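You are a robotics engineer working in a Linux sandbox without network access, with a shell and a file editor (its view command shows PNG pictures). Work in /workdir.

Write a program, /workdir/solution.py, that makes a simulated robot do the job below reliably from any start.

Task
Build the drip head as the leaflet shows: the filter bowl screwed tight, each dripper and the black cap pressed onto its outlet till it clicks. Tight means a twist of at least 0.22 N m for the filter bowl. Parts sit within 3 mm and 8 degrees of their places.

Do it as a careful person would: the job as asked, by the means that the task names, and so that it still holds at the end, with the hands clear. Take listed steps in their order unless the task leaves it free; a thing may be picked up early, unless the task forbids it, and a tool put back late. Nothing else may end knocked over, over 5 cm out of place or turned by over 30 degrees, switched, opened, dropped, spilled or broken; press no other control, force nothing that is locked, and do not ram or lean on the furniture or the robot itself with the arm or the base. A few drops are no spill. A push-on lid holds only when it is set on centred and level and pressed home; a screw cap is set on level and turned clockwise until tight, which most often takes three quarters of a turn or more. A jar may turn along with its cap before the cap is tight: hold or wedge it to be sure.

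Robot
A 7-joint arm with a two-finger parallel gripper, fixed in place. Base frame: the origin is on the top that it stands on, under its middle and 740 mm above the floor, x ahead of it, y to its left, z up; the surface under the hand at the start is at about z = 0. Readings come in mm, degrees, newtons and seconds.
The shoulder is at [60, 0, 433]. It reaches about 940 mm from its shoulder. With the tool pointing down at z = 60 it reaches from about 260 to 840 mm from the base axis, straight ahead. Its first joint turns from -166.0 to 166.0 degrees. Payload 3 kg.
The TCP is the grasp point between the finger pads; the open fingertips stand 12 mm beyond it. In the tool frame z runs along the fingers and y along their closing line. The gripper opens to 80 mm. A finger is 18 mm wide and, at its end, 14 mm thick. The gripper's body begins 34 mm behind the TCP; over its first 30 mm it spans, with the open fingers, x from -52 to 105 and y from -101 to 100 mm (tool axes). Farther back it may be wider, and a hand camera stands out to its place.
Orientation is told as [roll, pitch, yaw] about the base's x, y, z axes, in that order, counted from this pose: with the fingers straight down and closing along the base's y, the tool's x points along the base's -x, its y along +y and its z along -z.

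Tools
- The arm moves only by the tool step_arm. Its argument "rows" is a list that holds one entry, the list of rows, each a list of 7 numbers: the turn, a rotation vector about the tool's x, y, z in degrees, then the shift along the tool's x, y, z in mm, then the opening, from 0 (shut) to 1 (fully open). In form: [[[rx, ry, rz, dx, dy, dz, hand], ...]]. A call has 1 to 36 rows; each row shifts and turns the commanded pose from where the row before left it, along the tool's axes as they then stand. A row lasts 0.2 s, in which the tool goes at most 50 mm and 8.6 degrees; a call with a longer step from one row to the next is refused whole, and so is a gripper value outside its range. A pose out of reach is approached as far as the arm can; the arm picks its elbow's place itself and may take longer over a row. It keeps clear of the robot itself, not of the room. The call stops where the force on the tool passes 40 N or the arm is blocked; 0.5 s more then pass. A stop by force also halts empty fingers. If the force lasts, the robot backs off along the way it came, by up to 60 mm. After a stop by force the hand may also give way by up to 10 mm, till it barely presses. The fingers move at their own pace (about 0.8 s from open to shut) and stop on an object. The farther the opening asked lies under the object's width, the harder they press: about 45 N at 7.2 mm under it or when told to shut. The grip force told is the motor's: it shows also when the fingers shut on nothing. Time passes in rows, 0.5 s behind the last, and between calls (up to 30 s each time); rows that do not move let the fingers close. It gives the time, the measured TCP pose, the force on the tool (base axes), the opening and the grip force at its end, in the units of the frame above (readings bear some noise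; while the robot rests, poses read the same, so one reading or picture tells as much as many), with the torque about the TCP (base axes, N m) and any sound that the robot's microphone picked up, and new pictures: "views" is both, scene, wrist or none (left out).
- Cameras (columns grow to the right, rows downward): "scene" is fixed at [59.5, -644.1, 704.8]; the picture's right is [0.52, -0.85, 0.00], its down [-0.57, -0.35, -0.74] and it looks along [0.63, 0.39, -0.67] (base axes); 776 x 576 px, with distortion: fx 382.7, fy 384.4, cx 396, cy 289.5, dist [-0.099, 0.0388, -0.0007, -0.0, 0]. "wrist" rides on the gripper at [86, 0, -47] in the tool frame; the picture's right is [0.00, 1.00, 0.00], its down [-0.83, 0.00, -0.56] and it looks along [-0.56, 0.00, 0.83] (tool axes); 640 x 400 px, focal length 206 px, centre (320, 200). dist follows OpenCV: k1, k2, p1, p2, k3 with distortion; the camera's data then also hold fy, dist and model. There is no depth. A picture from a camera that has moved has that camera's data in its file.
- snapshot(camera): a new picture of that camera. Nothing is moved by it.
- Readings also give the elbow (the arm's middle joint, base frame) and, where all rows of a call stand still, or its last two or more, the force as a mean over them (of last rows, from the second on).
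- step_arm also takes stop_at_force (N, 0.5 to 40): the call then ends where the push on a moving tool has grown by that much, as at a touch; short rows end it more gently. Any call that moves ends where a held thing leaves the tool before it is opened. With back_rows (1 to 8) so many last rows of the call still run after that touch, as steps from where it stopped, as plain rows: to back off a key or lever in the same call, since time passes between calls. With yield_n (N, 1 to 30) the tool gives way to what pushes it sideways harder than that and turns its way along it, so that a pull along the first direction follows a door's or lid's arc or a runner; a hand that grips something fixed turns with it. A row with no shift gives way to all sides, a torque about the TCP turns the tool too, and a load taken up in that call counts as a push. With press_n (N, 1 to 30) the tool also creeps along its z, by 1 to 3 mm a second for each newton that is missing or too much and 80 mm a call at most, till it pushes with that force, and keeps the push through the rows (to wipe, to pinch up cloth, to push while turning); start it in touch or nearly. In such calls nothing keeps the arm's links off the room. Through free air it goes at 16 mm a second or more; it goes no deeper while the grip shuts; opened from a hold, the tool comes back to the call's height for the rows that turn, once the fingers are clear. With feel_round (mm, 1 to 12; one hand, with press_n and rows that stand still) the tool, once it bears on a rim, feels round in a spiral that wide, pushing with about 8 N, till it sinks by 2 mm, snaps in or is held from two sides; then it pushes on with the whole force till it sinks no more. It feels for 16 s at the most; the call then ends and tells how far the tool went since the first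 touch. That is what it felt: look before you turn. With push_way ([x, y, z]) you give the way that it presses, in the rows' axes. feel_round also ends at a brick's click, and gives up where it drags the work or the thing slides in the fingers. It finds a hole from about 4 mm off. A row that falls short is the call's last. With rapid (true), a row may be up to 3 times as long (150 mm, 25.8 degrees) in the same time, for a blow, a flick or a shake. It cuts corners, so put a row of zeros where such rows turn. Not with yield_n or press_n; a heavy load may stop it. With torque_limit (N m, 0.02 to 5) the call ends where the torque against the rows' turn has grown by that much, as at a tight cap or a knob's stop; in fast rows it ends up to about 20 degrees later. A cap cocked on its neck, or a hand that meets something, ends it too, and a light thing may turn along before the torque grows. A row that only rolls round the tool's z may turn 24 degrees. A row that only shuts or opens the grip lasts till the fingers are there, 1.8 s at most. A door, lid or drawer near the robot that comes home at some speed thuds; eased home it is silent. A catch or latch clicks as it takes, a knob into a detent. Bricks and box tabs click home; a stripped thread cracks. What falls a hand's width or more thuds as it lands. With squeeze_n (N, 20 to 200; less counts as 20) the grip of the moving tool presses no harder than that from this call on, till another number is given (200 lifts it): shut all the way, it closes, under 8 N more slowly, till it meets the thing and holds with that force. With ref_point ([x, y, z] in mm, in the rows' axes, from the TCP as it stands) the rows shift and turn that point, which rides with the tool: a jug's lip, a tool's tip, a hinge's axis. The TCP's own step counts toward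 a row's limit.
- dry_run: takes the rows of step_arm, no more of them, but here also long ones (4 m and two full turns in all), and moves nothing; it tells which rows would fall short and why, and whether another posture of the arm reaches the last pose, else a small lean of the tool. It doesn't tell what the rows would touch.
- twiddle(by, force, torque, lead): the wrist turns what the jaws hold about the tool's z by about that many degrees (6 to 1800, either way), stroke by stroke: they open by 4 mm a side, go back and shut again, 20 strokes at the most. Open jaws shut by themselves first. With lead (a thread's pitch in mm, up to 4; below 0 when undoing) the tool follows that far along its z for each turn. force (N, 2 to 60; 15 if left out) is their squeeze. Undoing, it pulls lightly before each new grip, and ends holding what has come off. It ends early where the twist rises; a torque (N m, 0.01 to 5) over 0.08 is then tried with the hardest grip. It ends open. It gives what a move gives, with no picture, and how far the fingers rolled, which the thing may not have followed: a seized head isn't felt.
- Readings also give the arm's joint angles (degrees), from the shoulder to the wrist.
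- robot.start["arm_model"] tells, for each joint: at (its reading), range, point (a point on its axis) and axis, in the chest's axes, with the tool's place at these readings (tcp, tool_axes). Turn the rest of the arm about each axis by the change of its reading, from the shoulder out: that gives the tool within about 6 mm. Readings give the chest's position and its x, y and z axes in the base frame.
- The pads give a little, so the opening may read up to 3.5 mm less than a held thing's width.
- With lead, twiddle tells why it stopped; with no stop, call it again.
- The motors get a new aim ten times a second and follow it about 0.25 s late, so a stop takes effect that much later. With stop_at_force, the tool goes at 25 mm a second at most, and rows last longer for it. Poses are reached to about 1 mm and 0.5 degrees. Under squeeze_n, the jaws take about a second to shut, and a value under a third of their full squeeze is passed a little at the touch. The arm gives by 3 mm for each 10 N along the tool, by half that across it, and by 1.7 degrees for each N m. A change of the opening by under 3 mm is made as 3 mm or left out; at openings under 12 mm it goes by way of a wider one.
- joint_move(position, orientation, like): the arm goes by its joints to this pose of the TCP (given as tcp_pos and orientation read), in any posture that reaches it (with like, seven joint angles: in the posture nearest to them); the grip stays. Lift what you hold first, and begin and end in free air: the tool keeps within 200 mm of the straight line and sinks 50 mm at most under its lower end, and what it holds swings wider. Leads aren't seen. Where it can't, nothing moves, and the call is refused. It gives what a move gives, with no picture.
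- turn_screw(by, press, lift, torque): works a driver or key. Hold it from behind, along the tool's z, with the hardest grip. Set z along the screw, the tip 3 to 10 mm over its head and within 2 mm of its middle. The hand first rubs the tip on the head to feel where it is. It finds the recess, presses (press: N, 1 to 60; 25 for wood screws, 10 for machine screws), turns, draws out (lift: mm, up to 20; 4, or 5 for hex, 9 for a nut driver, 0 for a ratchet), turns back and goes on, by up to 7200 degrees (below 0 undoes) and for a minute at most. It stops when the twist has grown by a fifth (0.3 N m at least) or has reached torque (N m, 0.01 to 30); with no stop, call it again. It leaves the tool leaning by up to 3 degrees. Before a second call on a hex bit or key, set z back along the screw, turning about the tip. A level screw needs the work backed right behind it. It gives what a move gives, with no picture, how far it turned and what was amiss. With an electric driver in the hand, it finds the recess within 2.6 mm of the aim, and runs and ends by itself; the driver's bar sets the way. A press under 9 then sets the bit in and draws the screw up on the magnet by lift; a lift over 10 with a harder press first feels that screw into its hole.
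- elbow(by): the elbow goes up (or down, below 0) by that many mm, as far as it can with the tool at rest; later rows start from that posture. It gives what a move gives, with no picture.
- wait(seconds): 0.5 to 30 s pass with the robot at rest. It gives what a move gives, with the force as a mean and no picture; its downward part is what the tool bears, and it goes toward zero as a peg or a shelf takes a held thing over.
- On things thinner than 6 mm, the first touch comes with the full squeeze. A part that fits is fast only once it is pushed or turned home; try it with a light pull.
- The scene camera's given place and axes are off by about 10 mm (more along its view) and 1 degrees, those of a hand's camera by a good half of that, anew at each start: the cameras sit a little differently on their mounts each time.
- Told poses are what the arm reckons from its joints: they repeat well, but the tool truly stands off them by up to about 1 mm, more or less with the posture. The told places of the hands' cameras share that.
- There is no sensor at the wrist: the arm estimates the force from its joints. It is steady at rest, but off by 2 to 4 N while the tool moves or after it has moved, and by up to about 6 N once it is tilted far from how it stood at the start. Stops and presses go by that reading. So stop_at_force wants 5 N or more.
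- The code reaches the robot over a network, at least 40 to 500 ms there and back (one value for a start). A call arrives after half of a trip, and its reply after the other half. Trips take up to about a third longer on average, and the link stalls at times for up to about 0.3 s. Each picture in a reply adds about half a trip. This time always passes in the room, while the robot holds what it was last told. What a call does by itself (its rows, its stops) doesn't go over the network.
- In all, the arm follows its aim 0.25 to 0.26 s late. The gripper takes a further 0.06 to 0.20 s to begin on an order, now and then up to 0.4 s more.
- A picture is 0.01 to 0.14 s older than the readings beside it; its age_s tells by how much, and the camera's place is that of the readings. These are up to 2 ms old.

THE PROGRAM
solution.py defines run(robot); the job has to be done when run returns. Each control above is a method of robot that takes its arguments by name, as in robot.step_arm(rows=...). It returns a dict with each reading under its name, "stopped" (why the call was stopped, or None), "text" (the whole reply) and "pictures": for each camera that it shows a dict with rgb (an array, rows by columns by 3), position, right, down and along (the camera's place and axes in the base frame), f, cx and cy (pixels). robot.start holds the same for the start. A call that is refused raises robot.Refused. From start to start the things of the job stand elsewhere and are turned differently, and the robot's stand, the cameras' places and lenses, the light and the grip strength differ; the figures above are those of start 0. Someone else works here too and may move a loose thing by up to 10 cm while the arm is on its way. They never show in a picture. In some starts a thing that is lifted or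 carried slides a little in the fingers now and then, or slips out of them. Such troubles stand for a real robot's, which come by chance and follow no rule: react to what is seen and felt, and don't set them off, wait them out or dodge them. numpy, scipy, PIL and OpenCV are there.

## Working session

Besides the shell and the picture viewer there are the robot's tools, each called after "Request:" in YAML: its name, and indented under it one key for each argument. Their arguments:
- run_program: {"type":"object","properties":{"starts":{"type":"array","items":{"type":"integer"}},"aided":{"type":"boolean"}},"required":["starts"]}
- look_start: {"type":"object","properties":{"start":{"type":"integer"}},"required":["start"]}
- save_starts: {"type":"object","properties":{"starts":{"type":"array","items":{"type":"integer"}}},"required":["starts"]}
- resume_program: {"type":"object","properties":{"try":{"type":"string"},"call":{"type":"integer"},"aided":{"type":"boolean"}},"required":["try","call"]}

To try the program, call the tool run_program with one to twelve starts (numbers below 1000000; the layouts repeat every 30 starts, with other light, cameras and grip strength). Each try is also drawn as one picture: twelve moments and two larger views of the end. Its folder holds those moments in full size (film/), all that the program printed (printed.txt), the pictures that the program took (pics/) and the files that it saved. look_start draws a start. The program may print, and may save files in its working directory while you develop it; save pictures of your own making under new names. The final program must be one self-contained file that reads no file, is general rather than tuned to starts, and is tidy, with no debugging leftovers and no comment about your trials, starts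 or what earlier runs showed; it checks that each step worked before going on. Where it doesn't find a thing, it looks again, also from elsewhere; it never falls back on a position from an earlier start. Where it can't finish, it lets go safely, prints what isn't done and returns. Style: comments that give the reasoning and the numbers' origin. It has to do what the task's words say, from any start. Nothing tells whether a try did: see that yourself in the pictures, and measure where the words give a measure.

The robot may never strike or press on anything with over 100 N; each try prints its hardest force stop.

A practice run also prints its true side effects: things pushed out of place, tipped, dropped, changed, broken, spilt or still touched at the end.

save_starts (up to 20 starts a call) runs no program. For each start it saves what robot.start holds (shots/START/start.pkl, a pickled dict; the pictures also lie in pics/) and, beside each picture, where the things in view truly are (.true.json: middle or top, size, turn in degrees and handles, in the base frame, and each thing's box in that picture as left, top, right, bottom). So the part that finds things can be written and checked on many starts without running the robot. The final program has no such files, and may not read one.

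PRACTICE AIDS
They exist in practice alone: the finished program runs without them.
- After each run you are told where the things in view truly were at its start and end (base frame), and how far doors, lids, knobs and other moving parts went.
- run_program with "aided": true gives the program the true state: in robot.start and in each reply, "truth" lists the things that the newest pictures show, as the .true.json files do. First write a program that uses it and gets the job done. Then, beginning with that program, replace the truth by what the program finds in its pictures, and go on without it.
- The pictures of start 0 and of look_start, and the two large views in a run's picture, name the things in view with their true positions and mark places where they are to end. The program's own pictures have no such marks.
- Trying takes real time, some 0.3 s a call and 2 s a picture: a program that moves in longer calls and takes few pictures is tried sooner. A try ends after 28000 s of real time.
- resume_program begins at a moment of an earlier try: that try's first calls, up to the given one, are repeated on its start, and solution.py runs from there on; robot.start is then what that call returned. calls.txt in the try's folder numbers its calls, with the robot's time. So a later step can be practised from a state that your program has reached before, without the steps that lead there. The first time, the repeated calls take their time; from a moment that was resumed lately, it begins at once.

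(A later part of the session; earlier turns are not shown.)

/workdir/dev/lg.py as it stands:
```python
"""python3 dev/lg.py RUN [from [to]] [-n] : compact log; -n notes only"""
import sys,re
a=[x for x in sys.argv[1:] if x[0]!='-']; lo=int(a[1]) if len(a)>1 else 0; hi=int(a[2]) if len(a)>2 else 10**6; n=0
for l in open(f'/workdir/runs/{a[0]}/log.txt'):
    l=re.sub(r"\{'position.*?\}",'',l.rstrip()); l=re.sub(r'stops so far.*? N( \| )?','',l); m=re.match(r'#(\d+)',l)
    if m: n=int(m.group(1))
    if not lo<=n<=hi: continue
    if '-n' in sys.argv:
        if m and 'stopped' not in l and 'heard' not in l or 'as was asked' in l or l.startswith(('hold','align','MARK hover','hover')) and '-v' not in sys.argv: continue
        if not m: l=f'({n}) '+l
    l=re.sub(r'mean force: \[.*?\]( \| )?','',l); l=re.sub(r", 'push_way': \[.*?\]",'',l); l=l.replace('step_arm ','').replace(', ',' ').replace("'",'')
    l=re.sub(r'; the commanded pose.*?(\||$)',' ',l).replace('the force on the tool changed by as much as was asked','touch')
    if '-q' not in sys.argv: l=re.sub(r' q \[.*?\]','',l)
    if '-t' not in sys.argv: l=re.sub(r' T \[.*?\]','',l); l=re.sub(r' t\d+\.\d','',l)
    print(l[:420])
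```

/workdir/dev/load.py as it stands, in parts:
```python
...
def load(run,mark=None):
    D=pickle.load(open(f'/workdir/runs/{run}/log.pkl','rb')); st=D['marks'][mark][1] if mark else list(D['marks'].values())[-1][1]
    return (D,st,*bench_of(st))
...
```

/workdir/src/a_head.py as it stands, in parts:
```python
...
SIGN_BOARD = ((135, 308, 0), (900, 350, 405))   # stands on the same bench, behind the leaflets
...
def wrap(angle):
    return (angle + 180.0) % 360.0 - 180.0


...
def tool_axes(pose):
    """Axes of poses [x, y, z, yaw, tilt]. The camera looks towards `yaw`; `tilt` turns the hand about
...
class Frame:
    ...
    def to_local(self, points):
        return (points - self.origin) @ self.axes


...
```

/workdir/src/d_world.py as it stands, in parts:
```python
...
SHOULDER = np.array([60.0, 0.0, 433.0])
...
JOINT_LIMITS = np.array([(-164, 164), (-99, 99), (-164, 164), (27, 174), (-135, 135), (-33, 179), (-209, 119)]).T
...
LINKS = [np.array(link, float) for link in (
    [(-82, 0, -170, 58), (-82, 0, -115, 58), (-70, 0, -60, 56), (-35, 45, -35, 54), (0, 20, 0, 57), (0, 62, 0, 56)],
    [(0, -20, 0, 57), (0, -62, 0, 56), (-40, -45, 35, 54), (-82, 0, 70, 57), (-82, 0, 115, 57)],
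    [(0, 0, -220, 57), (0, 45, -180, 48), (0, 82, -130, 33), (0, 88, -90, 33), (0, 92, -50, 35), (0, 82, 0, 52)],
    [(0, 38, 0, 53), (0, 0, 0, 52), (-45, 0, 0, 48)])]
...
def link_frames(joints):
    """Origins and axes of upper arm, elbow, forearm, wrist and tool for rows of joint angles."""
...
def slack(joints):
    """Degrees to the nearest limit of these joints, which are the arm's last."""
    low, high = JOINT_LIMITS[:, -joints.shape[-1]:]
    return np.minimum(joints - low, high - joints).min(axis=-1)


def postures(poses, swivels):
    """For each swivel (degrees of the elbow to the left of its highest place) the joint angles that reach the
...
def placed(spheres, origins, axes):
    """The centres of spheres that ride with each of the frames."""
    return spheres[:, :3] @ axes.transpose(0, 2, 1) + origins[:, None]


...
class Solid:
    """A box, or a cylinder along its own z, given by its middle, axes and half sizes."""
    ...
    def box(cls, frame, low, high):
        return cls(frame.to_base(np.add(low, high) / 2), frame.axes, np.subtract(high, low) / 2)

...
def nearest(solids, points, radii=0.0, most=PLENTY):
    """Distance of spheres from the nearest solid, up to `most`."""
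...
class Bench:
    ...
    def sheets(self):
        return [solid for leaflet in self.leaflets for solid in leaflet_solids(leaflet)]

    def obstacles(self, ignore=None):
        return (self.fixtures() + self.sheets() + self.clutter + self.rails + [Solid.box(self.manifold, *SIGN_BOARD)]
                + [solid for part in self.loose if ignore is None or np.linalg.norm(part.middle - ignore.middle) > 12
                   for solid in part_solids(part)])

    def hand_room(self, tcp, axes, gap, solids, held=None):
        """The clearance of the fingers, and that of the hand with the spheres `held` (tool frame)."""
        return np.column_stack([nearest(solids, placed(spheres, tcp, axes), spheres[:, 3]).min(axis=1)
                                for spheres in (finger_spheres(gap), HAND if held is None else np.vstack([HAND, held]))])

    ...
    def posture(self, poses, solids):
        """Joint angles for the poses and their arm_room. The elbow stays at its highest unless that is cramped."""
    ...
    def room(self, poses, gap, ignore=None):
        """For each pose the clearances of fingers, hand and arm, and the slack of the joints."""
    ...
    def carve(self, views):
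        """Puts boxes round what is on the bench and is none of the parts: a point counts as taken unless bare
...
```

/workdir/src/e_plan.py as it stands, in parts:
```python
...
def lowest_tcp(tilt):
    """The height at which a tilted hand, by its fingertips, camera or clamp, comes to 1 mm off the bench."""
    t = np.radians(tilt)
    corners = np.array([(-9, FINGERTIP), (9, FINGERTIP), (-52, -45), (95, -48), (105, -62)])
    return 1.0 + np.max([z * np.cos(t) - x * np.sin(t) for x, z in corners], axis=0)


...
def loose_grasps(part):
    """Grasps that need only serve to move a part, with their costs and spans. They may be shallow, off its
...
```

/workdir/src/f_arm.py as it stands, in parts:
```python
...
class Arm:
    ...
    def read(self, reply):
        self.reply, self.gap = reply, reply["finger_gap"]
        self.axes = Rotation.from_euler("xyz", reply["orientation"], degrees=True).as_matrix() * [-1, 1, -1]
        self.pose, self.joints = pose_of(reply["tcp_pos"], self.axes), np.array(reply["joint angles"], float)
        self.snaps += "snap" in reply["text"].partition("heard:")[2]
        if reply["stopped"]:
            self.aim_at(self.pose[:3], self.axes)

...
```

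Request:
run_program:
  starts: [6,39,41,14,49,56,30,33,34,35,37,38]
  aided: true

```text
start 6: the program ran to its end; ended at 856 s after 557 calls; force stops 0; side effects: none; picture: runs/043_start6/film.png
truly, at the start (base frame, mm): filter screen middle [851.0, -104.0, 31.0], turned -59.0 degrees; rubber gasket middle [823.0, -39.0, 12.0], turned 93.0 degrees; filter bowl middle [703.0, 132.0, 27.0], turned -137.0 degrees; blue dripper middle [721.0, 250.0, 10.0], turned 121.0 degrees; red dripper middle [663.0, 378.0, 10.0], turned -44.0 degrees; blanking cap middle [743.0, 320.0, 10.0], turned 77.0 degrees; yellow dripper middle [715.0, 368.0, 10.0], turned 109.0 degrees; red dripper middle [783.0, 64.0, 10.0], turned -64.0 degrees; green dripper middle [806.0, 267.0, 10.0], turned -56.0 degrees; leaflet middle [426.0, 225.0, 133.0], turned 93.0 degrees
truly, at the end (base frame, mm): rubber gasket middle [626.0, 94.0, 38.0], turned 96.0 degrees; filter bowl middle [625.0, 94.0, 75.0], turned -134.0 degrees; blue dripper middle [621.0, 169.0, 51.0], turned -136.0 degrees; red dripper middle [612.0, 321.0, 51.0], turned -120.0 degrees; blanking cap middle [616.0, 245.0, 46.0], turned 85.0 degrees; yellow dripper middle [614.0, 283.0, 51.0], turned 103.0 degrees; red dripper middle [619.0, 207.0, 51.0], turned -94.0 degrees; green dripper middle [610.0, 359.0, 51.0], turned -87.0 degrees; leaflet middle [426.0, 225.0, 133.0], turned 93.0 degrees; long axle sleeve middle [721.0, 516.0, 19.0], turned 93.0 degrees; short collar middle [717.0, 580.0, 6.0], turned 93.0 degrees; nylon sheave middle [795.0, 535.0, 8.0], turned 93.0 degrees; short collar middle [714.0, 635.0, 6.0], turned 93.0 degrees; nylon sheave middle [790.0, 625.0, 8.0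], turned 93.0 degrees; leaflet middle [385.0, 716.0, 133.0], turned 93.0 degrees
T: a move ended early: the held thing left the tool; the commanded pose is now the measured o
DONE
calls 557 clock 856.4 cpu 39

start 39: the program ran to its end; ended at 779 s after 493 calls; force stops 0; side effects: none; picture: runs/043_start39/film.png
truly, at the start (base frame, mm): filter screen middle [771.0, -82.0, 31.0], turned -50.0 degrees; rubber gasket middle [761.0, -144.0, 12.0], turned 86.0 degrees; filter bowl middle [646.0, -139.0, 27.0], turned -34.0 degrees; blue dripper middle [656.0, 296.0, 10.0], turned -3.0 degrees; red dripper middle [669.0, 199.0, 10.0], turned 138.0 degrees; blanking cap middle [737.0, 289.0, 10.0], turned -146.0 degrees; yellow dripper middle [638.0, 86.0, 10.0], turned 113.0 degrees; red dripper middle [723.0, -58.0, 10.0], turned -141.0 degrees; green dripper middle [707.0, 132.0, 10.0], turned -97.0 degrees; leaflet middle [405.0, 80.0, 133.0], turned 80.0 degrees; leaflet middle [422.0, 661.0, 133.0], turned 86.0 degrees; long axle sleeve middle [730.0, 419.0, 19.0], turned 86.0 degrees; ignition lead boot middle [180.0, 192.0, 7.0], turned 86.0 degrees
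truly, at the end (base frame, mm): filter bowl middle [581.0, 14.0, 75.0], turned -75.0 degrees; blue dripper middle [587.0, 88.0, 51.0], turned -114.0 degrees; red dripper middle [589.0, 126.0, 51.0], turned 32.0 degrees; blanking cap middle [592.0, 164.0, 46.0], turned -150.0 degrees; yellow dripper middle [595.0, 202.0, 51.0], turned -171.0 degrees; red dripper middle [597.0, 240.0, 51.0], turned -158.0 degrees; green dripper middle [600.0, 278.0, 51.0], turned -58.0 degrees; long axle sleeve middle [730.0, 419.0, 19.0], turned 86.0 degrees; leaflet middle [405.0, 80.0, 133.0], turned 80.0 degrees; short collar middle [734.0, 484.0, 6.0], turned 86.0 degrees; nylon sheave middle [806.0, 429.0, 8.0], turned 86.0 degrees; short collar middle [738.0, 539.0, 6.0], turned 86.0 degrees; nylon sheave middle [812.0, 519.0, 8.0], turned 86.0 degrees; leaflet middle [422.0, 661.0, 133.0], turned 86.0 degrees; cap nut middle [824.0, 613.0, 11.0], turned 86.0 degrees; cap nut middle [766.0, 647.0, 11.0], turned 86.0 degrees
DONE
calls 493 clock 778.8 cpu 35

start 41: the program ran to its end; ended at 888 s after 511 calls; force stops 0; side effects: none; picture: runs/043_start41/film.png
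truly, at the start (base frame, mm): filter screen middle [536.0, 386.0, 31.0], turned -178.0 degrees; rubber gasket middle [646.0, 443.0, 12.0], turned 133.0 degrees; filter bowl middle [443.0, 557.0, 27.0], turned 84.0 degrees; blue dripper middle [263.0, 683.0, 10.0], turned 4.0 degrees; red dripper middle [246.0, 741.0, 10.0], turned 83.0 degrees; blanking cap middle [313.0, 744.0, 10.0], turned 162.0 degrees; yellow dripper middle [386.0, 687.0, 10.0], turned -55.0 degrees; red dripper middle [365.0, 623.0, 10.0], turned 37.0 degrees; green dripper middle [461.0, 434.0, 10.0], turned 3.0 degrees; leaflet middle [200.0, 356.0, 133.0], turned 130.0 degrees
truly, at the end (base frame, mm): red dripper middle [253.0, 584.0, 51.0], turned -12.0 degrees; blanking cap middle [305.0, 528.0, 46.0], turned 85.0 degrees; yellow dripper middle [279.0, 556.0, 51.0], turned -19.0 degrees; green dripper middle [227.0, 611.0, 51.0], turned -32.0 degrees; long axle sleeve middle [211.0, 803.0, 19.0], turned 133.0 degrees; leaflet middle [200.0, 356.0, 133.0], turned 130.0 degrees; short collar middle [167.0, 850.0, 6.0], turned 133.0 degrees; nylon sheave middle [255.0, 865.0, 8.0], turned 133.0 degrees; short collar middle [129.0, 890.0, 6.0], turned 133.0 degrees; nylon sheave middle [194.0, 930.0, 8.0], turned 133.0 degrees; leaflet middle [-175.0, 741.0, 133.0], turned 133.0 degrees; cap nut middle [132.0, 1003.0, 11.0], turned 133.0 degrees; cap nut middle [68.0, 984.0, 11.0], turned 133.0 degrees
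T: the bowl part has moved
DONE
calls 511 clock 888.3 cpu 43

start 14: the program ran to its end; ended at 834 s after 511 calls; force stops 0; side effects: none; picture: runs/043_start14/film.png
truly, at the start (base frame, mm): filter screen middle [719.0, -21.0, 31.0], turned -67.0 degrees; rubber gasket middle [777.0, -93.0, 12.0], turned 91.0 degrees; filter bowl middle [652.0, 273.0, 27.0], turned -124.0 degrees; blue dripper middle [575.0, 419.0, 10.0], turned -133.0 degrees; red dripper middle [827.0, 18.0, 10.0], turned 150.0 degrees; blanking cap middle [633.0, 177.0, 10.0], turned 1.0 degrees; yellow dripper middle [640.0, 58.0, 10.0], turned 63.0 degrees; red dripper middle [660.0, 108.0, 10.0], turned 129.0 degrees; green dripper middle [678.0, -161.0, 10.0], turned 61.0 degrees
truly, at the end (base frame, mm): filter bowl middle [584.0, 45.0, 75.0], turned -88.0 degrees; blue dripper middle [582.0, 120.0, 51.0], turned -44.0 degrees; red dripper middle [578.0, 272.0, 51.0], turned 50.0 degrees; blanking cap middle [580.0, 196.0, 46.0], turned -43.0 degrees; yellow dripper middle [579.0, 234.0, 51.0], turned -88.0 degrees; red dripper middle [581.0, 158.0, 51.0], turned -46.0 degrees; green dripper middle [578.0, 310.0, 51.0], turned -58.0 degrees; long axle sleeve middle [694.0, 462.0, 19.0], turned 91.0 degrees; leaflet middle [366.0, 116.0, 133.0], turned 80.0 degrees; short collar middle [692.0, 527.0, 6.0], turned 91.0 degrees; nylon sheave middle [769.0, 479.0, 8.0], turned 91.0 degrees; short collar middle [691.0, 582.0, 6.0], turned 91.0 degrees; nylon sheave middle [766.0, 569.0, 8.0], turned 91.0 degrees; leaflet middle [365.0, 675.0, 133.0], turned 91.0 degrees; cap nut middle [769.0, 664.0, 11.0], turned 91.0 degrees; cap nut middle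 [708.0, 693.0, 11.0], turned 91.0 degrees
DONE
calls 511 clock 834.1 cpu 36

start 49: the program ran to its end; ended at 1006 s after 549 calls; force stops 1, the hardest at 40 N; side effects: none; picture: runs/043_start49/film.png
truly, at the start (base frame, mm): filter screen middle [612.0, -114.0, 31.0], turned -103.0 degrees; rubber gasket middle [808.0, -151.0, 12.0], turned 86.0 degrees; filter bowl middle [788.0, 25.0, 27.0], turned -41.0 degrees; blue dripper middle [679.0, 132.0, 10.0], turned -16.0 degrees; red dripper middle [583.0, 381.0, 10.0], turned 178.0 degrees; blanking cap middle [696.0, -7.0, 10.0], turned 141.0 degrees; yellow dripper middle [725.0, 282.0, 10.0], turned -16.0 degrees; red dripper middle [704.0, 78.0, 10.0], turned 53.0 degrees; green dripper middle [751.0, 143.0, 10.0], turned 103.0 degrees; leaflet middle [420.0, 86.0, 133.0], turned 73.0 degrees; ignition lead boot middle [222.0, 125.0, 7.0], turned 86.0 degrees
truly, at the end (base frame, mm): rubber gasket middle [629.0, 7.0, 38.0], turned 82.0 degrees; filter bowl middle [628.0, 7.0, 75.0], turned 143.0 degrees; blue dripper middle [633.0, 82.0, 51.0], turned -94.0 degrees; red dripper middle [644.0, 233.0, 51.0], turned 7.0 degrees; blanking cap middle [639.0, 157.0, 46.0], turned -178.0 degrees; yellow dripper middle [641.0, 195.0, 51.0], turned -93.0 degrees; red dripper middle [636.0, 120.0, 51.0], turned -113.0 degrees; green dripper middle [647.0, 271.0, 51.0], turned -64.0 degrees; long axle sleeve middle [777.0, 413.0, 19.0], turned 86.0 degrees; short collar middle [781.0, 477.0, 6.0], turned 86.0 degrees; leaflet middle [420.0, 86.0, 133.0], turned 73.0 degrees; nylon sheave middle [853.0, 422.0, 8.0], turned 86.0 degrees; short collar middle [785.0, 532.0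, 6.0], turned 86.0 degrees; nylon sheave middle [859.0, 512.0, 8.0], turned 86.0 degrees; leaflet middle [469.0, 654.0, 133.0], turned 86.0 degrees; cap nut middle [870.0, 606.0, 11.0], turned 86.0 degrees
DONE
calls 549 clock 1005.5 cpu 40

start 56: the program ran to its end; ended at 918 s after 543 calls; force stops 0; side effects: none; picture: runs/043_start56/film.png
truly, at the start (base frame, mm): filter screen middle [714.0, -95.0, 31.0], turned -123.0 degrees; rubber gasket middle [800.0, -61.0, 12.0], turned 96.0 degrees; filter bowl middle [644.0, 327.0, 27.0], turned -34.0 degrees; blue dripper middle [665.0, 213.0, 10.0], turned 109.0 degrees; red dripper middle [743.0, -157.0, 10.0], turned 143.0 degrees; blanking cap middle [745.0, 294.0, 10.0], turned 14.0 degrees; yellow dripper middle [697.0, 426.0, 10.0], turned 77.0 degrees; red dripper middle [730.0, 354.0, 10.0], turned -162.0 degrees; green dripper middle [791.0, 413.0, 10.0], turned 40.0 degrees; leaflet middle [391.0, 58.0, 133.0], turned 82.0 degrees; long axle sleeve middle [668.0, 488.0, 19.0], turned 96.0 degrees
truly, at the end (base frame, mm): rubber gasket middle [595.0, 62.0, 38.0], turned 103.0 degrees; filter bowl middle [595.0, 62.0, 75.0], turned -77.0 degrees; blue dripper middle [586.0, 136.0, 51.0], turned 62.0 degrees; red dripper middle [569.0, 287.0, 51.0], turned -158.0 degrees; blanking cap middle [578.0, 212.0, 46.0], turned 20.0 degrees; yellow dripper middle [574.0, 250.0, 51.0], turned -41.0 degrees; red dripper middle [582.0, 174.0, 51.0], turned -171.0 degrees; green dripper middle [791.0, 413.0, 10.0], turned 40.0 degrees; long axle sleeve middle [668.0, 488.0, 19.0], turned 96.0 degrees; nylon sheave middle [741.0, 511.0, 8.0], turned 96.0 degrees; short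 collar middle [661.0, 552.0, 6.0], turned 96.0 degrees; nylon sheave middle [731.0, 600.0, 8.0], turned 96.0 degrees; short collar middle [654.0, 607.0, 6.0], turned 96.0 degrees; cap nut middle [725.0, 695.0, 11.0], turned 96.0 degrees; cap nut middle [662.0, 718.0, 11.0], turned 96.0 degrees; divider disc middle [697.0, 813.0, 12.0], turned 96.0 degrees
T: the red part has moved
T: no way to take the green part upright
T: no way to take the green part upright
T: no way to take the green part upright
T: no way to take the green part upright
T: no way to take the green part upright
FAIL no way to take the green part upright
calls 543 clock 918.3 cpu 58

start 30: the program ran to its end; ended at 742 s after 477 calls; force stops 0; side effects: none; picture: runs/043_start30/film.png
truly, at the start (base frame, mm): filter screen middle [728.0, 28.0, 31.0], turned -7.0 degrees; rubber gasket middle [788.0, -72.0, 12.0], turned 91.0 degrees; filter bowl middle [752.0, 288.0, 27.0], turned 120.0 degrees; blue dripper middle [720.0, 133.0, 10.0], turned 67.0 degrees; red dripper middle [679.0, 197.0, 10.0], turned -121.0 degrees; blanking cap middle [799.0, 381.0, 10.0], turned 111.0 degrees; yellow dripper middle [711.0, 443.0, 10.0], turned 57.0 degrees; red dripper middle [771.0, 77.0, 10.0], turned 82.0 degrees; green dripper middle [824.0, -137.0, 10.0], turned -51.0 degrees; leaflet middle [384.0, 80.0, 133.0], turned 75.0 degrees
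truly, at the end (base frame, mm): rubber gasket middle [596.0, 69.0, 38.0], turned 93.0 degrees; filter bowl middle [595.0, 69.0, 75.0], turned -74.0 degrees; red dripper middle [592.0, 182.0, 51.0], turned -57.0 degrees; blanking cap middle [591.0, 220.0, 46.0], turned -52.0 degrees; yellow dripper middle [590.0, 258.0, 51.0], turned -4.0 degrees; red dripper middle [589.0, 296.0, 51.0], turned -52.0 degrees; green dripper middle [588.0, 334.0, 51.0], turned -64.0 degrees; long axle sleeve middle [705.0, 487.0, 19.0], turned 91.0 degrees; short collar middle [703.0, 551.0, 6.0], turned 91.0 degrees; nylon sheave middle [779.0, 503.0, 8.0], turned 91.0 degrees; leaflet middle [384.0, 80.0, 133.0], turned 75.0 degrees; short collar middle [702.0, 606.0, 6.0], turned 91.0 degrees; nylon sheave middle [777.0, 593.0, 8.0], turned 91.0 degrees; leaflet middle [376.0, 698.0, 133.0], turned 91.0 degrees; cap nut middle [780.0, 688.0, 11.0], turned 91.0 degrees; cap nut middle [719.0, 717.0, 11.0], turned 91.0 degrees
DONE
calls 477 clock 742.4 cpu 32

start 33: the program ran to its end; ended at 878 s after 491 calls; force stops 0; side effects: none; picture: runs/043_start33/film.png
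truly, at the start (base frame, mm): filter screen middle [680.0, 97.0, 31.0], turned -60.0 degrees; rubber gasket middle [747.0, -171.0, 12.0], turned 87.0 degrees; filter bowl middle [568.0, -175.0, 27.0], turned -4.0 degrees; blue dripper middle [677.0, -85.0, 10.0], turned -103.0 degrees; red dripper middle [626.0, 61.0, 10.0], turned 24.0 degrees; blanking cap middle [600.0, 338.0, 10.0], turned -17.0 degrees; yellow dripper middle [806.0, -91.0, 10.0], turned 84.0 degrees; red dripper middle [591.0, -92.0, 10.0], turned -26.0 degrees; green dripper middle [771.0, -244.0, 10.0], turned 42.0 degrees; leaflet middle [381.0, 146.0, 133.0], turned 79.0 degrees
truly, at the end (base frame, mm): rubber gasket middle [565.0, -17.0, 38.0], turned 77.0 degrees; filter bowl middle [565.0, -16.0, 75.0], turned -74.0 degrees; blue dripper middle [569.0, 59.0, 51.0], turned -53.0 degrees; red dripper middle [571.0, 96.0, 51.0], turned 67.0 degrees; blanking cap middle [573.0, 134.0, 46.0], turned -21.0 degrees; yellow dripper middle [575.0, 172.0, 51.0], turned 79.0 degrees; red dripper middle [577.0, 210.0, 51.0], turned -95.0 degrees; green dripper middle [579.0, 248.0, 51.0], turned 33.0 degrees; leaflet middle [381.0, 146.0, 133.0], turned 79.0 degrees; long axle sleeve middle [707.0, 392.0, 19.0], turned 87.0 degrees; nylon sheave middle [783.0, 403.0, 8.0], turned 87.0 degrees; short collar middle [713.0, 511.0, 6.0], turned 87.0 degrees; leaflet middle [395.0, 629.0, 133.0], turned 87.0 degrees
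T: a move ended early: the held thing left the tool; the commanded pose is now the measured o
DONE
calls 491 clock 877.4 cpu 34

start 34: the program ran to its end; ended at 815 s after 459 calls; force stops 0; side effects: none; picture: runs/043_start34/film.png
truly, at the start (base frame, mm): filter screen middle [739.0, 163.0, 31.0], turned 13.0 degrees; rubber gasket middle [693.0, -109.0, 12.0], turned 87.0 degrees; filter bowl middle [688.0, -13.0, 27.0], turned 47.0 degrees; blue dripper middle [699.0, 212.0, 10.0], turned -41.0 degrees; red dripper middle [692.0, -166.0, 10.0], turned -51.0 degrees; blanking cap middle [528.0, 376.0, 10.0], turned -138.0 degrees; yellow dripper middle [568.0, 31.0, 10.0], turned -23.0 degrees; red dripper middle [585.0, 90.0, 10.0], turned 158.0 degrees; green dripper middle [529.0, -97.0, 10.0], turned -176.0 degrees; leaflet middle [341.0, 53.0, 133.0], turned 92.0 degrees
truly, at the end (base frame, mm): rubber gasket middle [511.0, 46.0, 38.0], turned 84.0 degrees; filter bowl middle [511.0, 45.0, 75.0], turned -76.0 degrees; blue dripper middle [515.0, 120.0, 51.0], turned -42.0 degrees; red dripper middle [523.0, 272.0, 51.0], turned -129.0 degrees; blanking cap middle [519.0, 196.0, 46.0], turned -141.0 degrees; yellow dripper middle [521.0, 234.0, 51.0], turned -49.0 degrees; red dripper middle [517.0, 158.0, 51.0], turned 51.0 degrees; green dripper middle [525.0, 310.0, 51.0], turned -141.0 degrees; long axle sleeve middle [652.0, 454.0, 19.0], turned 87.0 degrees; short collar middle [656.0, 518.0, 6.0], turned 87.0 degrees; nylon sheave middle [728.0, 465.0, 8.0], turned 87.0 degrees; leaflet middle [341.0, 53.0, 133.0], turned 92.0 degrees; short collar middle [659.0, 573.0, 6.0], turned 87.0 degrees; nylon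 sheave middle [733.0, 554.0, 8.0], turned 87.0 degrees; leaflet middle [341.0, 690.0, 133.0], turned 87.0 degrees; cap nut middle [685.0, 682.0, 11.0], turned 87.0 degrees
DONE
calls 459 clock 815.0 cpu 32

start 35: the program ran to its end; ended at 948 s after 546 calls; force stops 0; side effects: none; picture: runs/043_start35/film.png
truly, at the start (base frame, mm): filter screen middle [496.0, 364.0, 31.0], turned -54.0 degrees; rubber gasket middle [599.0, 558.0, 12.0], turned 141.0 degrees; filter bowl middle [468.0, 630.0, 27.0], turned -33.0 degrees; blue dripper middle [553.0, 514.0, 10.0], turned -36.0 degrees; red dripper middle [279.0, 703.0, 10.0], turned 80.0 degrees; blanking cap middle [240.0, 749.0, 10.0], turned -154.0 degrees; yellow dripper middle [375.0, 402.0, 10.0], turned -82.0 degrees; red dripper middle [384.0, 731.0, 10.0], turned -112.0 degrees; green dripper middle [357.0, 633.0, 10.0], turned -141.0 degrees; leaflet middle [190.0, 372.0, 133.0], turned 136.0 degrees
truly, at the end (base frame, mm): filter bowl middle [363.0, 512.0, 75.0], turned -65.0 degrees; blue dripper middle [306.0, 560.0, 51.0], turned -69.0 degrees; red dripper middle [191.0, 659.0, 51.0], turned -6.0 degrees; blanking cap middle [248.0, 610.0, 46.0], turned -104.0 degrees; yellow dripper middle [219.0, 634.0, 51.0], turned -5.0 degrees; red dripper middle [277.0, 585.0, 51.0], turned -67.0 degrees; green dripper middle [162.0, 684.0, 51.0], turned -64.0 degrees; long axle sleeve middle [126.0, 872.0, 19.0], turned 139.0 degrees; nylon sheave middle [163.0, 939.0, 8.0], turned 139.0 degrees; leaflet middle [190.0, 372.0, 133.0], turned 136.0 degrees; leaflet middle [-252.0, 769.0, 133.0], turned 139.0 degrees
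T: the blue part has moved
DONE
calls 546 clock 948.3 cpu 38

start 37: the program ran to its end; ended at 818 s after 446 calls; force stops 0; side effects: none; picture: runs/043_start37/film.png
truly, at the start (base frame, mm): filter screen middle [588.0, -126.0, 31.0], turned 114.0 degrees; rubber gasket middle [741.0, -202.0, 12.0], turned 83.0 degrees; filter bowl middle [763.0, -27.0, 27.0], turned 145.0 degrees; blue dripper middle [746.0, 234.0, 10.0], turned -161.0 degrees; red dripper middle [591.0, -195.0, 10.0], turned 73.0 degrees; blanking cap middle [697.0, 252.0, 10.0], turned -59.0 degrees; yellow dripper middle [728.0, 299.0, 10.0], turned 97.0 degrees; red dripper middle [706.0, 91.0, 10.0], turned 29.0 degrees; green dripper middle [745.0, 146.0, 10.0], turned 55.0 degrees; leaflet middle [379.0, 120.0, 133.0], turned 84.0 degrees
truly, at the end (base frame, mm): rubber gasket middle [570.0, -35.0, 38.0], turned 76.0 degrees; filter bowl middle [569.0, -35.0, 75.0], turned -75.0 degrees; blue dripper middle [578.0, 39.0, 51.0], turned 63.0 degrees; red dripper middle [596.0, 190.0, 51.0], turned -131.0 degrees; blanking cap middle [587.0, 114.0, 46.0], turned -66.0 degrees; yellow dripper middle [592.0, 152.0, 51.0], turned 74.0 degrees; red dripper middle [583.0, 77.0, 51.0], turned 44.0 degrees; green dripper middle [601.0, 228.0, 51.0], turned -47.0 degrees; long axle sleeve middle [738.0, 362.0, 19.0], turned 83.0 degrees; leaflet middle [379.0, 120.0, 133.0], turned 84.0 degrees; short collar middle [746.0, 427.0, 6.0], turned 83.0 degrees; nylon sheave middle [814.0, 368.0, 8.0], turned 83.0 degrees; short collar middle [752.0, 481.0, 6.0], turned 83.0 degrees; nylon sheave middle [825.0, 458.0, 8.0], turned 83.0 degrees; leaflet middle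 [443.0, 619.0, 133.0], turned 83.0 degrees; cap nut middle [841.0, 551.0, 11.0], turned 83.0 degrees
DONE
calls 446 clock 818.0 cpu 32

start 38: the program ran to its end; ended at 768 s after 498 calls; force stops 0; side effects: none; picture: runs/043_start38/film.png
truly, at the start (base frame, mm): filter screen middle [559.0, 22.0, 31.0], turned -169.0 degrees; rubber gasket middle [736.0, -47.0, 12.0], turned 87.0 degrees; filter bowl middle [663.0, 137.0, 27.0], turned 0.0 degrees; blue dripper middle [759.0, 289.0, 10.0], turned 67.0 degrees; red dripper middle [587.0, -56.0, 10.0], turned -83.0 degrees; blanking cap middle [718.0, 198.0, 10.0], turned 10.0 degrees; yellow dripper middle [671.0, 239.0, 10.0], turned -179.0 degrees; red dripper middle [799.0, 72.0, 10.0], turned -177.0 degrees; green dripper middle [760.0, 123.0, 10.0], turned 24.0 degrees; leaflet middle [371.0, 123.0, 133.0], turned 95.0 degrees; long axle sleeve middle [693.0, 516.0, 19.0], turned 87.0 degrees
truly, at the end (base frame, mm): rubber gasket middle [554.0, 107.0, 38.0], turned 85.0 degrees; filter bowl middle [553.0, 107.0, 75.0], turned -94.0 degrees; blue dripper middle [557.0, 182.0, 51.0], turned -86.0 degrees; red dripper middle [564.0, 334.0, 51.0], turned 34.0 degrees; blanking cap middle [560.0, 258.0, 46.0], turned 8.0 degrees; yellow dripper middle [562.0, 296.0, 51.0], turned -136.0 degrees; red dripper middle [558.0, 220.0, 51.0], turned -12.0 degrees; green dripper middle [566.0, 372.0, 51.0], turned 88.0 degrees; long axle sleeve middle [693.0, 516.0, 19.0], turned 87.0 degrees; nylon sheave middle [768.0, 527.0, 8.0], turned 87.0 degrees; leaflet middle [371.0, 123.0, 133.0], turned 95.0 degrees; nylon sheave middle [773.0, 617.0, 8.0], turned 87.0 degrees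; leaflet middle [380.0, 751.0, 133.0], turned 87.0 degrees
T: the blue part has moved
T: a move ended early: the held thing left the tool; the commanded pose is now the measured o
T: a move ended early: None
DONE
calls 498 clock 767.6 cpu 35
```

```bash
cd /workdir && cat > dev/odd.sh <<'E'
for d in /workdir/runs/$1_start*; do r=$(basename $d); python3 /workdir/dev/lg.py $r -q | grep -E "^#" | grep -E "leant|passed its|blocked|thud|short|crack|left the" | sed "s/^/${r#*start} /" | cut -c1-250; done
E
bash dev/odd.sh 043; grep -B7 "early: None" runs/043_start38/log.txt | sed -E 's/ T \[[^]]*\]//' | cut -c1-200;  grep -B3 -A3 "passed its" runs/043_start49/log.txt | sed -E 's/ T \[[^]]*\]//' | cut -c1-200
cat > dev/t34.py <<'E'
exec(open('/workdir/dev/load.py').read())
np.set_printoptions(suppress=True,linewidth=150)
D,st,b,lens=load(sys.argv[1],'end'); p=[p for p in b.loose if p.kind==sys.argv[2]][0]
for trim in (0,18):
    b.trim=trim; b.carve([]); g,c,s=loose_grasps(p)
    S=b.obstacles(p); j,ra=b.posture(g,S); h=b.hand_room(g[:,:3],tool_axes(g),40,S); ok=~np.isnan(j[:,0])
    for i in np.flatnonzero(ok)[np.argsort(-np.minimum(h,ra)[ok].min(axis=1))][:4]:
        F=link_frames(j[i]); print(trim,g[i].round(),h[i].round(1),ra[i].round(),j[i].round(),'elbow',b.manifold.to_local(F[0][0][0]).round())
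print(ok.sum(),len(ok),np.unique(g[ok,3:].round(),axis=0).tolist())
E
OMP_NUM_THREADS=1 python3 dev/t34.py 043_start56 green
```

```text
33 #439 joint_move   [632.2 -160.2 119.9] [0.0 0.2 -119.9] F [-0.3 0.8 0.7] gap 0.0 19.7 q [-16 38 0 115 1 27 104] heard: thud | stopped: the held thing left the tool 
38 #323 joint_move   [676.7 224.1 41.4] [24.5 -14.6 124.5] F [0.2 1.1 -0.4] gap 0.0 18.0 q [6 75 22 57 -16 79 -104] stopped: the held thing left the tool 
38 #461 10  [754.1 123.5 39.0] [-1.4 -28.4 29.2] F [1.2 -0.5 -0.7] gap 19.0 22.9 q [14 80 -24 52 -120 -33 119] out of reach approached as far as the arm can: row 2 (row 2: joint 6 7 at its end (1 is at the shoulder); short by 2.0 mm and 5.0 degrees)
49 #207 5 {stop_at_force: 7.0} [696.8 -134.5 12.8] [0.0 0.0 40.1] F [0.2 0.9 0.0] gap 18.5 45.0 q [-13 59 1 94 -2 27 -51] stopped in row 5: the force on the tool passed its limit at 40 N (the readings are from after the stop) 
6 #140 joint_move   [706.7 -39.5 186.9] [0.1 -0.2 120.1] F [0.3 0.3 0.7] gap 9.0 0.1 q [-7 36 4 104 -3 40 -121] heard: thud | stopped: the held thing left the tool 
hover green(764.1,125.2,10.0|-156 m0.95 c1.00) green(766.0,125.9,10.0|-158 m1.00 c0.00) 0.94 0.99
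#456 step_arm 3  t712.4 [760.3, 123.4, 48.5] [0.2, -34.1, 24.0] F [0.6, 1.2, -0.1] gap 34.2 0.1 q [11, 71, -18, 71, -96, -24, 91] mean force: [0.62, 1.07, -0.02]
#457 step_arm 9 {'stop_at_force': 10.0} t714.8 [759.4, 122.8, 16.7] [0.1, -34.1, 24.0] F [-0.2, -0.2, 1.0] gap 34.2 0.0 q [10, 76, -16, 68, -94, -23, 88] 
#458 step_arm 1 {'squeeze_n': 45.0} t715.9 [759.4, 122.8, 16.8] [0.1, -34.1, 24.0] F [-0.1, -0.2, 1.2] gap 19.0 23.0 q [10, 76, -16, 68, -94, -23, 88] mean force: [-0.13, -0.19, 1.2]
#459 step_arm 2  t716.9 [759.5, 123.5, 37.2] [0.1, -34.1, 24.0] F [1.0, -1.1, -1.5] gap 19.0 22.9 q [11, 73, -17, 71, -94, -24, 89] 
REFUSED it found no way there; nothing moved [732. 128.  53.] [-38.   5.  51.] [ 22.  58.  -9.  92. -66.  29.  25.]
#461 step_arm 10  t718.0 [754.1, 123.5, 39.0] [-1.4, -28.4, 29.2] F [1.2, -0.5, -0.7] gap 19.0 22.9 q [14, 80, -24, 52, -120, -33, 119] out of reach, approached as far as the arm can: row 2 (row 2: jo
TROUBLE a move ended early: None
#204 joint_move   t413.4 [697.7, -134.5, 82.9] [0.2, -0.1, 40.1] F [0.7, 1.1, -0.4] gap 18.5 44.9 q [-13, 50, 2, 99, -2, 31, -51] 
#205 joint_move   t414.6 [696.5, -134.5, 42.6] [-0.1, 0.0, 40.1] F [-1.0, 0.4, -1.2] gap 18.5 45.1 q [-13, 55, 1, 96, -2, 29, -51] 
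#206 step_arm 6 {'stop_at_force': 10.0} t416.7 [696.9, -134.7, 19.2] [0.0, 0.0, 40.1] F [-1.6, 0.4, 0.5] gap 18.5 44.9 q [-13, 58, 1, 94, -2, 28, -51] 
#207 step_arm 5 {'stop_at_force': 7.0} t418.9 [696.8, -134.5, 12.8] [0.0, 0.0, 40.1] F [0.2, 0.9, 0.0] gap 18.5 45.0 q [-13, 59, 1, 94, -2, 27, -51] stops so far: 1, the hardest at 40 N | stopped in r
#208 step_arm 1  t420.2 [696.7, -134.5, 12.7] [0.0, 0.0, 40.1] F [-0.3, 1.2, -0.9] gap 30.5 0.1 q [-13, 59, 1, 94, -2, 27, -51] mean force: [-0.23, 1.15, -0.57] | stops so far: 1, the hardest at 40 N
#209 step_arm 3  t421.6 [696.9, -134.7, 63.0] [0.0, 0.0, 40.1] F [-0.3, 2.6, -1.1] gap 30.5 0.1 q [-13, 52, 1, 98, -2, 30, -51] stops so far: 1, the hardest at 40 N
#210 joint_move   t423.5 [753.7, -102.6, 112.1] [0.2, 15.0, 30.1] F [-0.7, -0.7, -2.3] gap 30.5 0.1 q [-7, 60, 1, 71, -11, 62, -30] stops so far: 1, the hardest at 40 N
0 [ 790.  412.   22. -140.   38.] [30.  3.] [-19.  10.] [  18.   93.   22.   45.  -25.    9. -186.] elbow [ 88. 238. 342.]
0 [ 790.  412.   22. -155.   38.] [25.1 -1.3] [-21.   6.] [  15.   95.   28.   39.  -67.   16. -141.] elbow [ 84. 240. 332.]
0 [ 790.  412.   19. -155.   38.] [24.8 -4. ] [-23.   7.] [  18.   94.   21.   39.  -56.   14. -144.] elbow [ 90. 242. 332.]
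0 [ 790.  412.   22. -140.   45.] [30.   6.7] [-24.   7.] [  18.   94.   21.   46.  -15.   -1. -195.] elbow [ 92. 241. 334.]
18 [ 790.  412.   22. -140.   38.] [30. 18.] [-19.  10.] [  18.   93.   22.   45.  -25.    9. -186.] elbow [ 88. 238. 342.]
18 [ 790.  412.   22. -155.   38.] [30.   6.3] [-21.   6.] [  15.   95.   28.   39.  -67.   16. -141.] elbow [ 84. 240. 332.]
18 [ 790.  412.   19. -155.   38.] [30.   5.8] [-23.   7.] [  18.   94.   21.   39.  -56.   14. -144.] elbow [ 90. 242. 332.]
18 [ 790.  412.   22. -140.   45.] [30.  18.8] [-24.   7.] [  18.   94.   21.   46.  -15.   -1. -195.] elbow [ 92. 241. 334.]
60 918 [[-185.0, 45.0], [-170.0, 38.0], [-170.0, 45.0], [-155.0, 30.0], [-155.0, 38.0], [-155.0, 45.0], [-140.0, 30.0], [-140.0, 38.0], [-140.0, 45.0], [-125.0, 38.0], [-125.0, 45.0], [25.0, -30.0], [40.0, -30.0], [55.0, -30.0]]
```

```bash
cd /workdir && cat > dev/t35.py <<'E'
exec(open('/workdir/dev/load.py').read())
from scipy.optimize import minimize
np.set_printoptions(suppress=True,linewidth=150)
D,st,b,lens=load('043_start56','end'); p=[p for p in b.loose if p.kind=='green'][0]
S=[Solid.box(b.manifold,*SIGN_BOARD)]+b.sheets(); R=np.vstack(LINKS)[:,3]
print('shoulder',b.manifold.to_local(SHOULDER).round(), [(b.manifold.to_local(l.origin).round(),round(wrap(l.yaw-b.manifold.yaw))) for l in b.leaflets])
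def cl(q): return nearest(S,np.hstack([placed(l,*f) for l,f in zip(LINKS,link_frames(q))])[0],R,80.)
for yaw in (-170,-155,-140,-125,-110):
  for tilt in (38,45,52,56):
    pose=np.array([*(p.foot+p.axis*14)[:2],max(lowest_tcp(tilt),16)+1,yaw,tilt]); A=tool_axes(pose); best=None
    for sw in (0,-30,-60):
        q0=next(postures(pose[None]-[15,8,0,0,0],(sw,)))[0]
        if np.isnan(q0).any(): continue
        def eq(x):
            t,a=link_frames(x[:7])[-1]; return np.r_[t[0]-pose[:3],Rotation.from_matrix(a[0]@A.T).as_rotvec(degrees=True)]
        r=minimize(lambda x:-x[7],np.r_[q0,-30],method='SLSQP',bounds=[*JOINT_LIMITS.T.tolist(),(-99,40)],constraints=[dict(type='eq',fun=eq),dict(type='ineq',fun=lambda x:cl(x[:7])-x[7])])
        if abs(eq(r.x)).max()<.1 and (best is None or r.x[7]>best[7]): best=r.x
    print(pose.round(),None if best is None else (best.round(),int(cl(best[:7]).argmin())))
E
OMP_NUM_THREADS=1 python3 dev/t35.py
```

```text
shoulder [ -2. 538. 433.] [(array([ -5., 110.,   0.]), -14), (array([635., 108.,   0.]), 0)]
[ 791.  413.   17. -170.   38.] (array([  20.,   97.,   25.,   32.,  -72.,   25., -121.,  -27.]), 7)
[ 791.  413.   17. -170.   45.] (array([  20.,   97.,   23.,   33.,  -87.,   21., -105.,  -25.]), 3)
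[ 791.  413.   17. -170.   52.] (array([  20.,   98.,   21.,   31., -104.,   19.,  -88.,  -29.]), 3)
[ 791.  413.   20. -170.   56.] (array([  19.,   97.,   24.,   33., -119.,   21.,  -77.,  -23.]), 3)
[ 791.  413.   17. -155.   38.] (array([  19.,   96.,   22.,   36.,  -54.,   15., -147.,  -20.]), 3)
[ 791.  413.   17. -155.   45.] (array([  21.,   99.,   14.,   33.,  -58.,    6., -137.,  -28.]), 7)
[ 791.  413.   17. -155.   52.] None
[ 791.  413.   20. -155.   56.] None
[ 791.  413.   17. -140.   38.] (array([  18.,   96.,   24.,   40.,  -26.,   11., -188.,  -16.]), 7)
[ 791.  413.   17. -140.   45.] (array([  19.,   97.,   22.,   42.,  -14.,    1., -198.,  -22.]), 7)
[ 791.  413.   17. -140.   52.] None
[ 791.  413.   20. -140.   56.] None
[ 791.  413.   17. -125.   38.] (array([ 29.,  94.,   2.,  34.,  41.,  22., 119., -46.]), 3)
[ 791.  413.   17. -125.   45.] (array([ 18.,  95.,  29.,  41.,  18.,  11., 115., -18.]), 3)
[ 791.  413.   17. -125.   52.] (array([ 19.,  96.,  30.,  37.,  44.,  10.,  89., -24.]), 3)
[ 791.  413.   20. -125.   56.] (array([ 19.,  96.,  31.,  37.,  58.,  11.,  75., -24.]), 3)
[ 791.  413.   17. -110.   38.] None
[ 791.  413.   17. -110.   45.] None
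[ 791.  413.   17. -110.   52.] None
[ 791.  413.   20. -110.   56.] None
```

View /workdir/runs/043_start56/film.png

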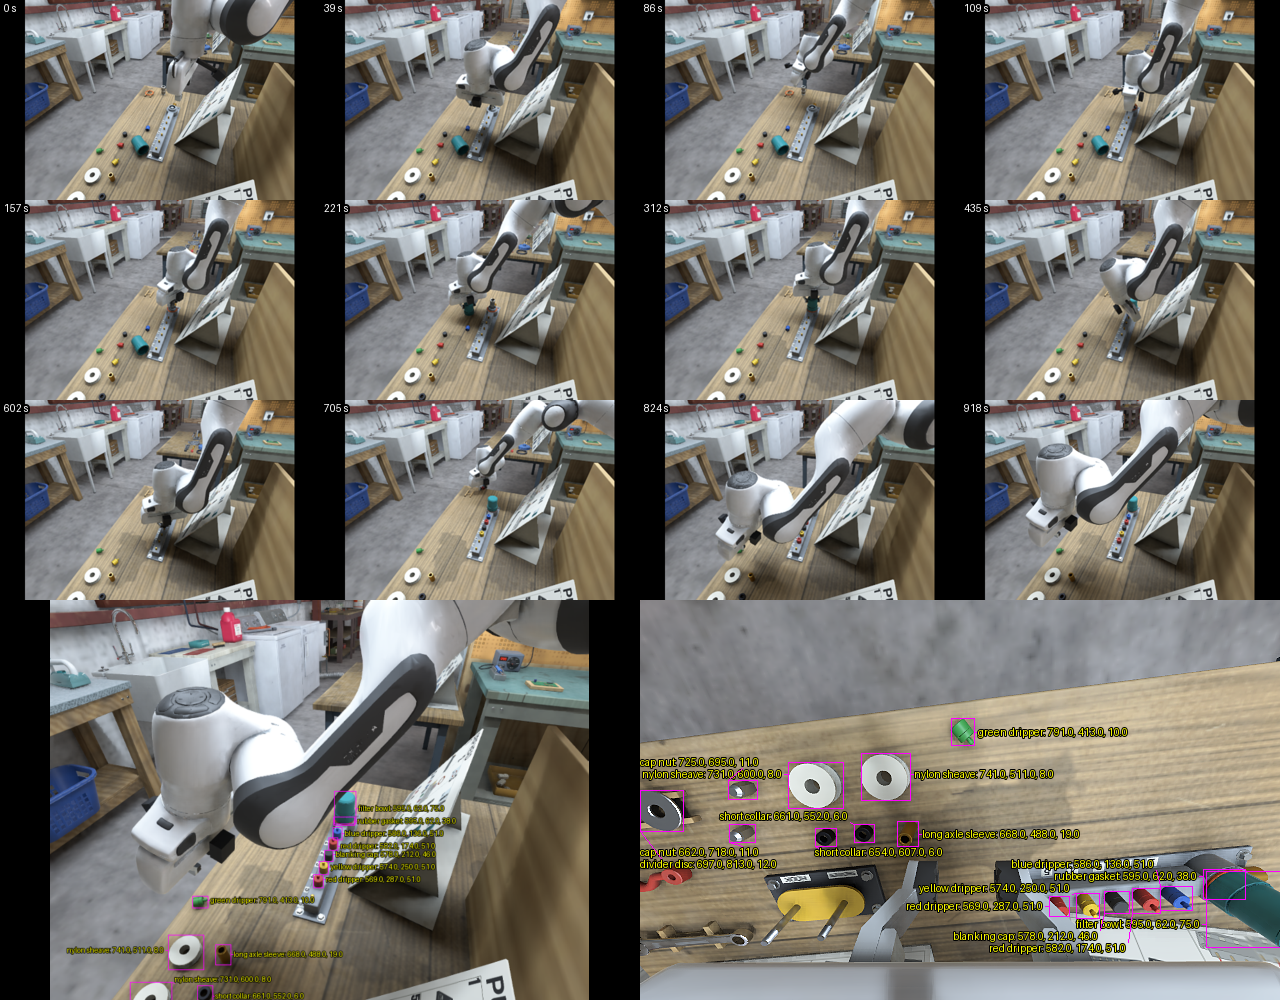

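```bash
cd /workdir && cat > /tmp/t.py <<'E'
exec(open('/workdir/dev/t35.py').read().split('for yaw')[0])
for along in (22,27,32,37):
  for yaw,tilt in ((-140,30),(-140,38),(-155,30),(-155,38),(40,-30),(40,-20),(-140,20)):
    pose=np.array([*(p.foot+p.axis*along)[:2],lowest_tcp(tilt),yaw,tilt]); o=[]
    for q in postures(pose[None],(0,-25,-50,-65,-80)):
        o.append(None if np.isnan(q).any() else (round(cl(q).min()),int(cl(q).argmin()),round(slack(q)[0])))
    print(along,yaw,tilt,o,b.room(pose,34,p).round())
E
OMP_NUM_THREADS=1 python3 /tmp/t.py
```

```text
shoulder [ -2. 538. 433.] [(array([ -5., 110.,   0.]), -14), (array([635., 108.,   0.]), 0)]
22 -140 30 [(-35, 3, 10), (-15, 3, 7), (-31, 7, 1), (-61, 7, -7), (-61, 7, -7)] [[ 30.   0. -21.  11.]]
22 -140 38 [(-25, 3, 9), (-14, 3, 8), (-41, 7, -2), (-41, 7, -2), (-75, 7, -17)] [[ 30.   6. -20.  11.]]
22 -155 30 [(-44, 3, 10), (-21, 3, 7), (-29, 7, 2), (-29, 7, 2), (-62, 7, -11)] [[29. -5.  0.  0.]]
22 -155 38 [(-41, 3, 10), (-11, 3, 6), (-19, 7, 3), (-55, 7, -5), (-55, 7, -5)] [[29. -8.  0.  0.]]
22 40 -30 [(-43, 3, 10), (-15, 3, 7), (-31, 7, 1), (-61, 7, -7), (-61, 7, -7)] [[ 30.   0. -21.  11.]]
22 40 -20 [None, None, None, None, None] [[30. -6.  0.  0.]]
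22 -140 20 [None, None, None, None, None] [[30. -6.  0.  0.]]
27 -140 30 [(-33, 3, 11), (-14, 3, 10), (-20, 7, 3), (-55, 7, -6), (-64, 7, -9)] [[ 30.   5. -20.  15.]]
27 -140 38 [(-22, 3, 11), (-8, 3, 9), (-30, 7, 0), (-30, 7, 0), (-77, 7, -16)] [[ 30.  11. -14.  14.]]
27 -155 30 [(-43, 3, 12), (-14, 3, 9), (-16, 7, 4), (-16, 7, 4), (-63, 7, -9)] [[30. -7.  0.  0.]]
27 -155 38 [(-39, 3, 12), (-9, 3, 8), (-2, 7, 6), (-45, 7, -4), (-67, 7, -10)] [[30. -8.  0.  0.]]
27 40 -30 [(-40, 3, 12), (-14, 3, 10), (-20, 7, 3), (-55, 7, -6), (-64, 7, -9)] [[ 30.   5. -20.  15.]]
27 40 -20 [None, None, None, None, None] [[30. -3.  0.  0.]]
27 -140 20 [None, None, None, None, None] [[30. -3.  0.  0.]]
32 -140 30 [(-29, 3, 11), (-5, 3, 11), (-15, 7, 3), (-15, 7, 3), (-73, 7, -18)] [[ 30.   9. -11.  16.]]
32 -140 38 [(-19, 3, 11), (-3, 3, 10), (-23, 7, 1), (-23, 7, 1), (-74, 7, -13)] [[30. 16. -9. 15.]]
32 -155 30 [(-38, 3, 14), (-7, 3, 11), (-12, 7, 4), (-46, 7, -4), (-46, 7, -4)] [[30. -7.  0.  0.]]
32 -155 38 [(-39, 3, 13), (-7, 3, 10), (-33, 7, -1), (-33, 7, -1), (-56, 7, -8)] [[30. -6.  0.  0.]]
32 40 -30 [(-40, 3, 14), (-5, 3, 11), (-15, 7, 3), (-15, 7, 3), (-73, 7, -18)] [[ 30.   9. -11.  16.]]
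32 40 -20 [(-40, 3, 9), (-29, 3, 8), (-13, 7, 5), (-36, 7, 1), (-36, 7, 1)] [[ 30.   1. -19.   7.]]
32 -140 20 [(-40, 3, 9), (-29, 3, 8), (-13, 7, 5), (-36, 7, 1), (-36, 7, 1)] [[ 30.   1. -19.   7.]]
37 -140 30 [(-24, 3, 11), (-2, 3, 13), (-14, 7, 3), (-14, 7, 3), (-72, 7, -13)] [[30. 14. -8. 19.]]
37 -140 38 [(-15, 3, 11), (-1, 3, 12), (-18, 7, 2), (-18, 7, 2), (-60, 7, -9)] [[30. 21. -7. 18.]]
37 -155 30 [(-34, 3, 15), (1, 3, 12), (15, 3, 9), (-60, 7, -10), (-60, 7, -10)] [[30. -5.  0.  0.]]
37 -155 38 [(-38, 3, 14), (-4, 3, 11), (-18, 7, 2), (-18, 7, 2), (-43, 7, -5)] [[30. -2.  0.  0.]]
37 40 -30 [(-34, 3, 15), (-2, 3, 13), (-14, 7, 3), (-14, 7, 3), (-72, 7, -13)] [[30. 14. -8. 19.]]
37 40 -20 [(-42, 3, 12), (-19, 3, 10), (-18, 7, 3), (-18, 7, 3), (-18, 7, 3)] [[ 30.   6. -25.  16.]]
37 -140 20 [(-37, 3, 12), (-19, 3, 10), (-18, 7, 3), (-18, 7, 3), (-18, 7, 3)] [[ 30.   6. -25.  16.]]
```

```bash
cd /workdir && sed -e 's/for yaw in (-170,-155,-140,-125,-110):/for yaw,along in itertools.product((-155,-140,-125),(27,36)):/; s/for tilt in (38,45,52,56)/for tilt in (30,38,45)/; s/p.axis\*14/p.axis*along/; s/print(pose.round(),/print(along,pose[3:],/' dev/t35.py > /tmp/t.py; OMP_NUM_THREADS=1 python3 /tmp/t.py
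```

```text
shoulder [ -2. 538. 433.] [(array([ -5., 110.,   0.]), -14), (array([635., 108.,   0.]), 0)]
27 [-155.   30.] (array([  14.,   92.,   31.,   44.,  -60.,   23., -149.,    2.]), 7)
27 [-155.   38.] (array([  13.,   92.,   26.,   45.,  -71.,   14., -135.,    4.]), 7)
27 [-155.   45.] (array([  15.,   94.,   21.,   40.,  -83.,    7., -119.,   -4.]), 7)
36 [-155.   30.] (array([  11.,   90.,   32.,   49.,  -66.,   23., -144.,   16.]), 3)
36 [-155.   38.] (array([  11.,   91.,   28.,   49.,  -80.,   14., -129.,   16.]), 7)
36 [-155.   45.] (array([  13.,   92.,   24.,   44.,  -95.,    8., -111.,    8.]), 3)
27 [-140.   30.] (array([  13.,   92.,   30.,   45.,  -41.,   20., -179.,    5.]), 7)
27 [-140.   38.] (array([  13.,   92.,   26.,   49.,  -41.,    8., -177.,    6.]), 7)
27 [-140.   45.] (array([  15.,   94.,   23.,   49.,  -33.,   -2., -181.,   -1.]), 7)
36 [-140.   30.] (array([  10.,   90.,   31.,   51.,  -47.,   18., -174.,   18.]), 7)
36 [-140.   38.] (array([  11.,   90.,   27.,   53.,  -48.,    7., -171.,   17.]), 7)
36 [-140.   45.] (array([  13.,   92.,   22.,   52.,  -45.,   -4., -170.,    9.]), 7)
27 [-125.   30.] (array([  13.,   93.,   32.,   43.,  -25.,   24., -209.,   -1.]), 7)
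27 [-125.   38.] (array([   6.,   96.,   42.,   48.,  -36.,   15., -209.,  -18.]), 7)
27 [-125.   45.] (array([ 13.,  92.,  33.,  52.,  13.,   6., 114.,   6.]), 7)
36 [-125.   30.] (array([  10.,   90.,   32.,   50.,  -27.,   21., -207.,   18.]), 7)
36 [-125.   38.] (array([   6.,   93.,   38.,   54.,  -32.,   12., -209.,    3.]), 7)
36 [-125.   45.] (array([ 10.,  90.,  34.,  57.,  13.,   3., 113.,  18.]), 7)
```

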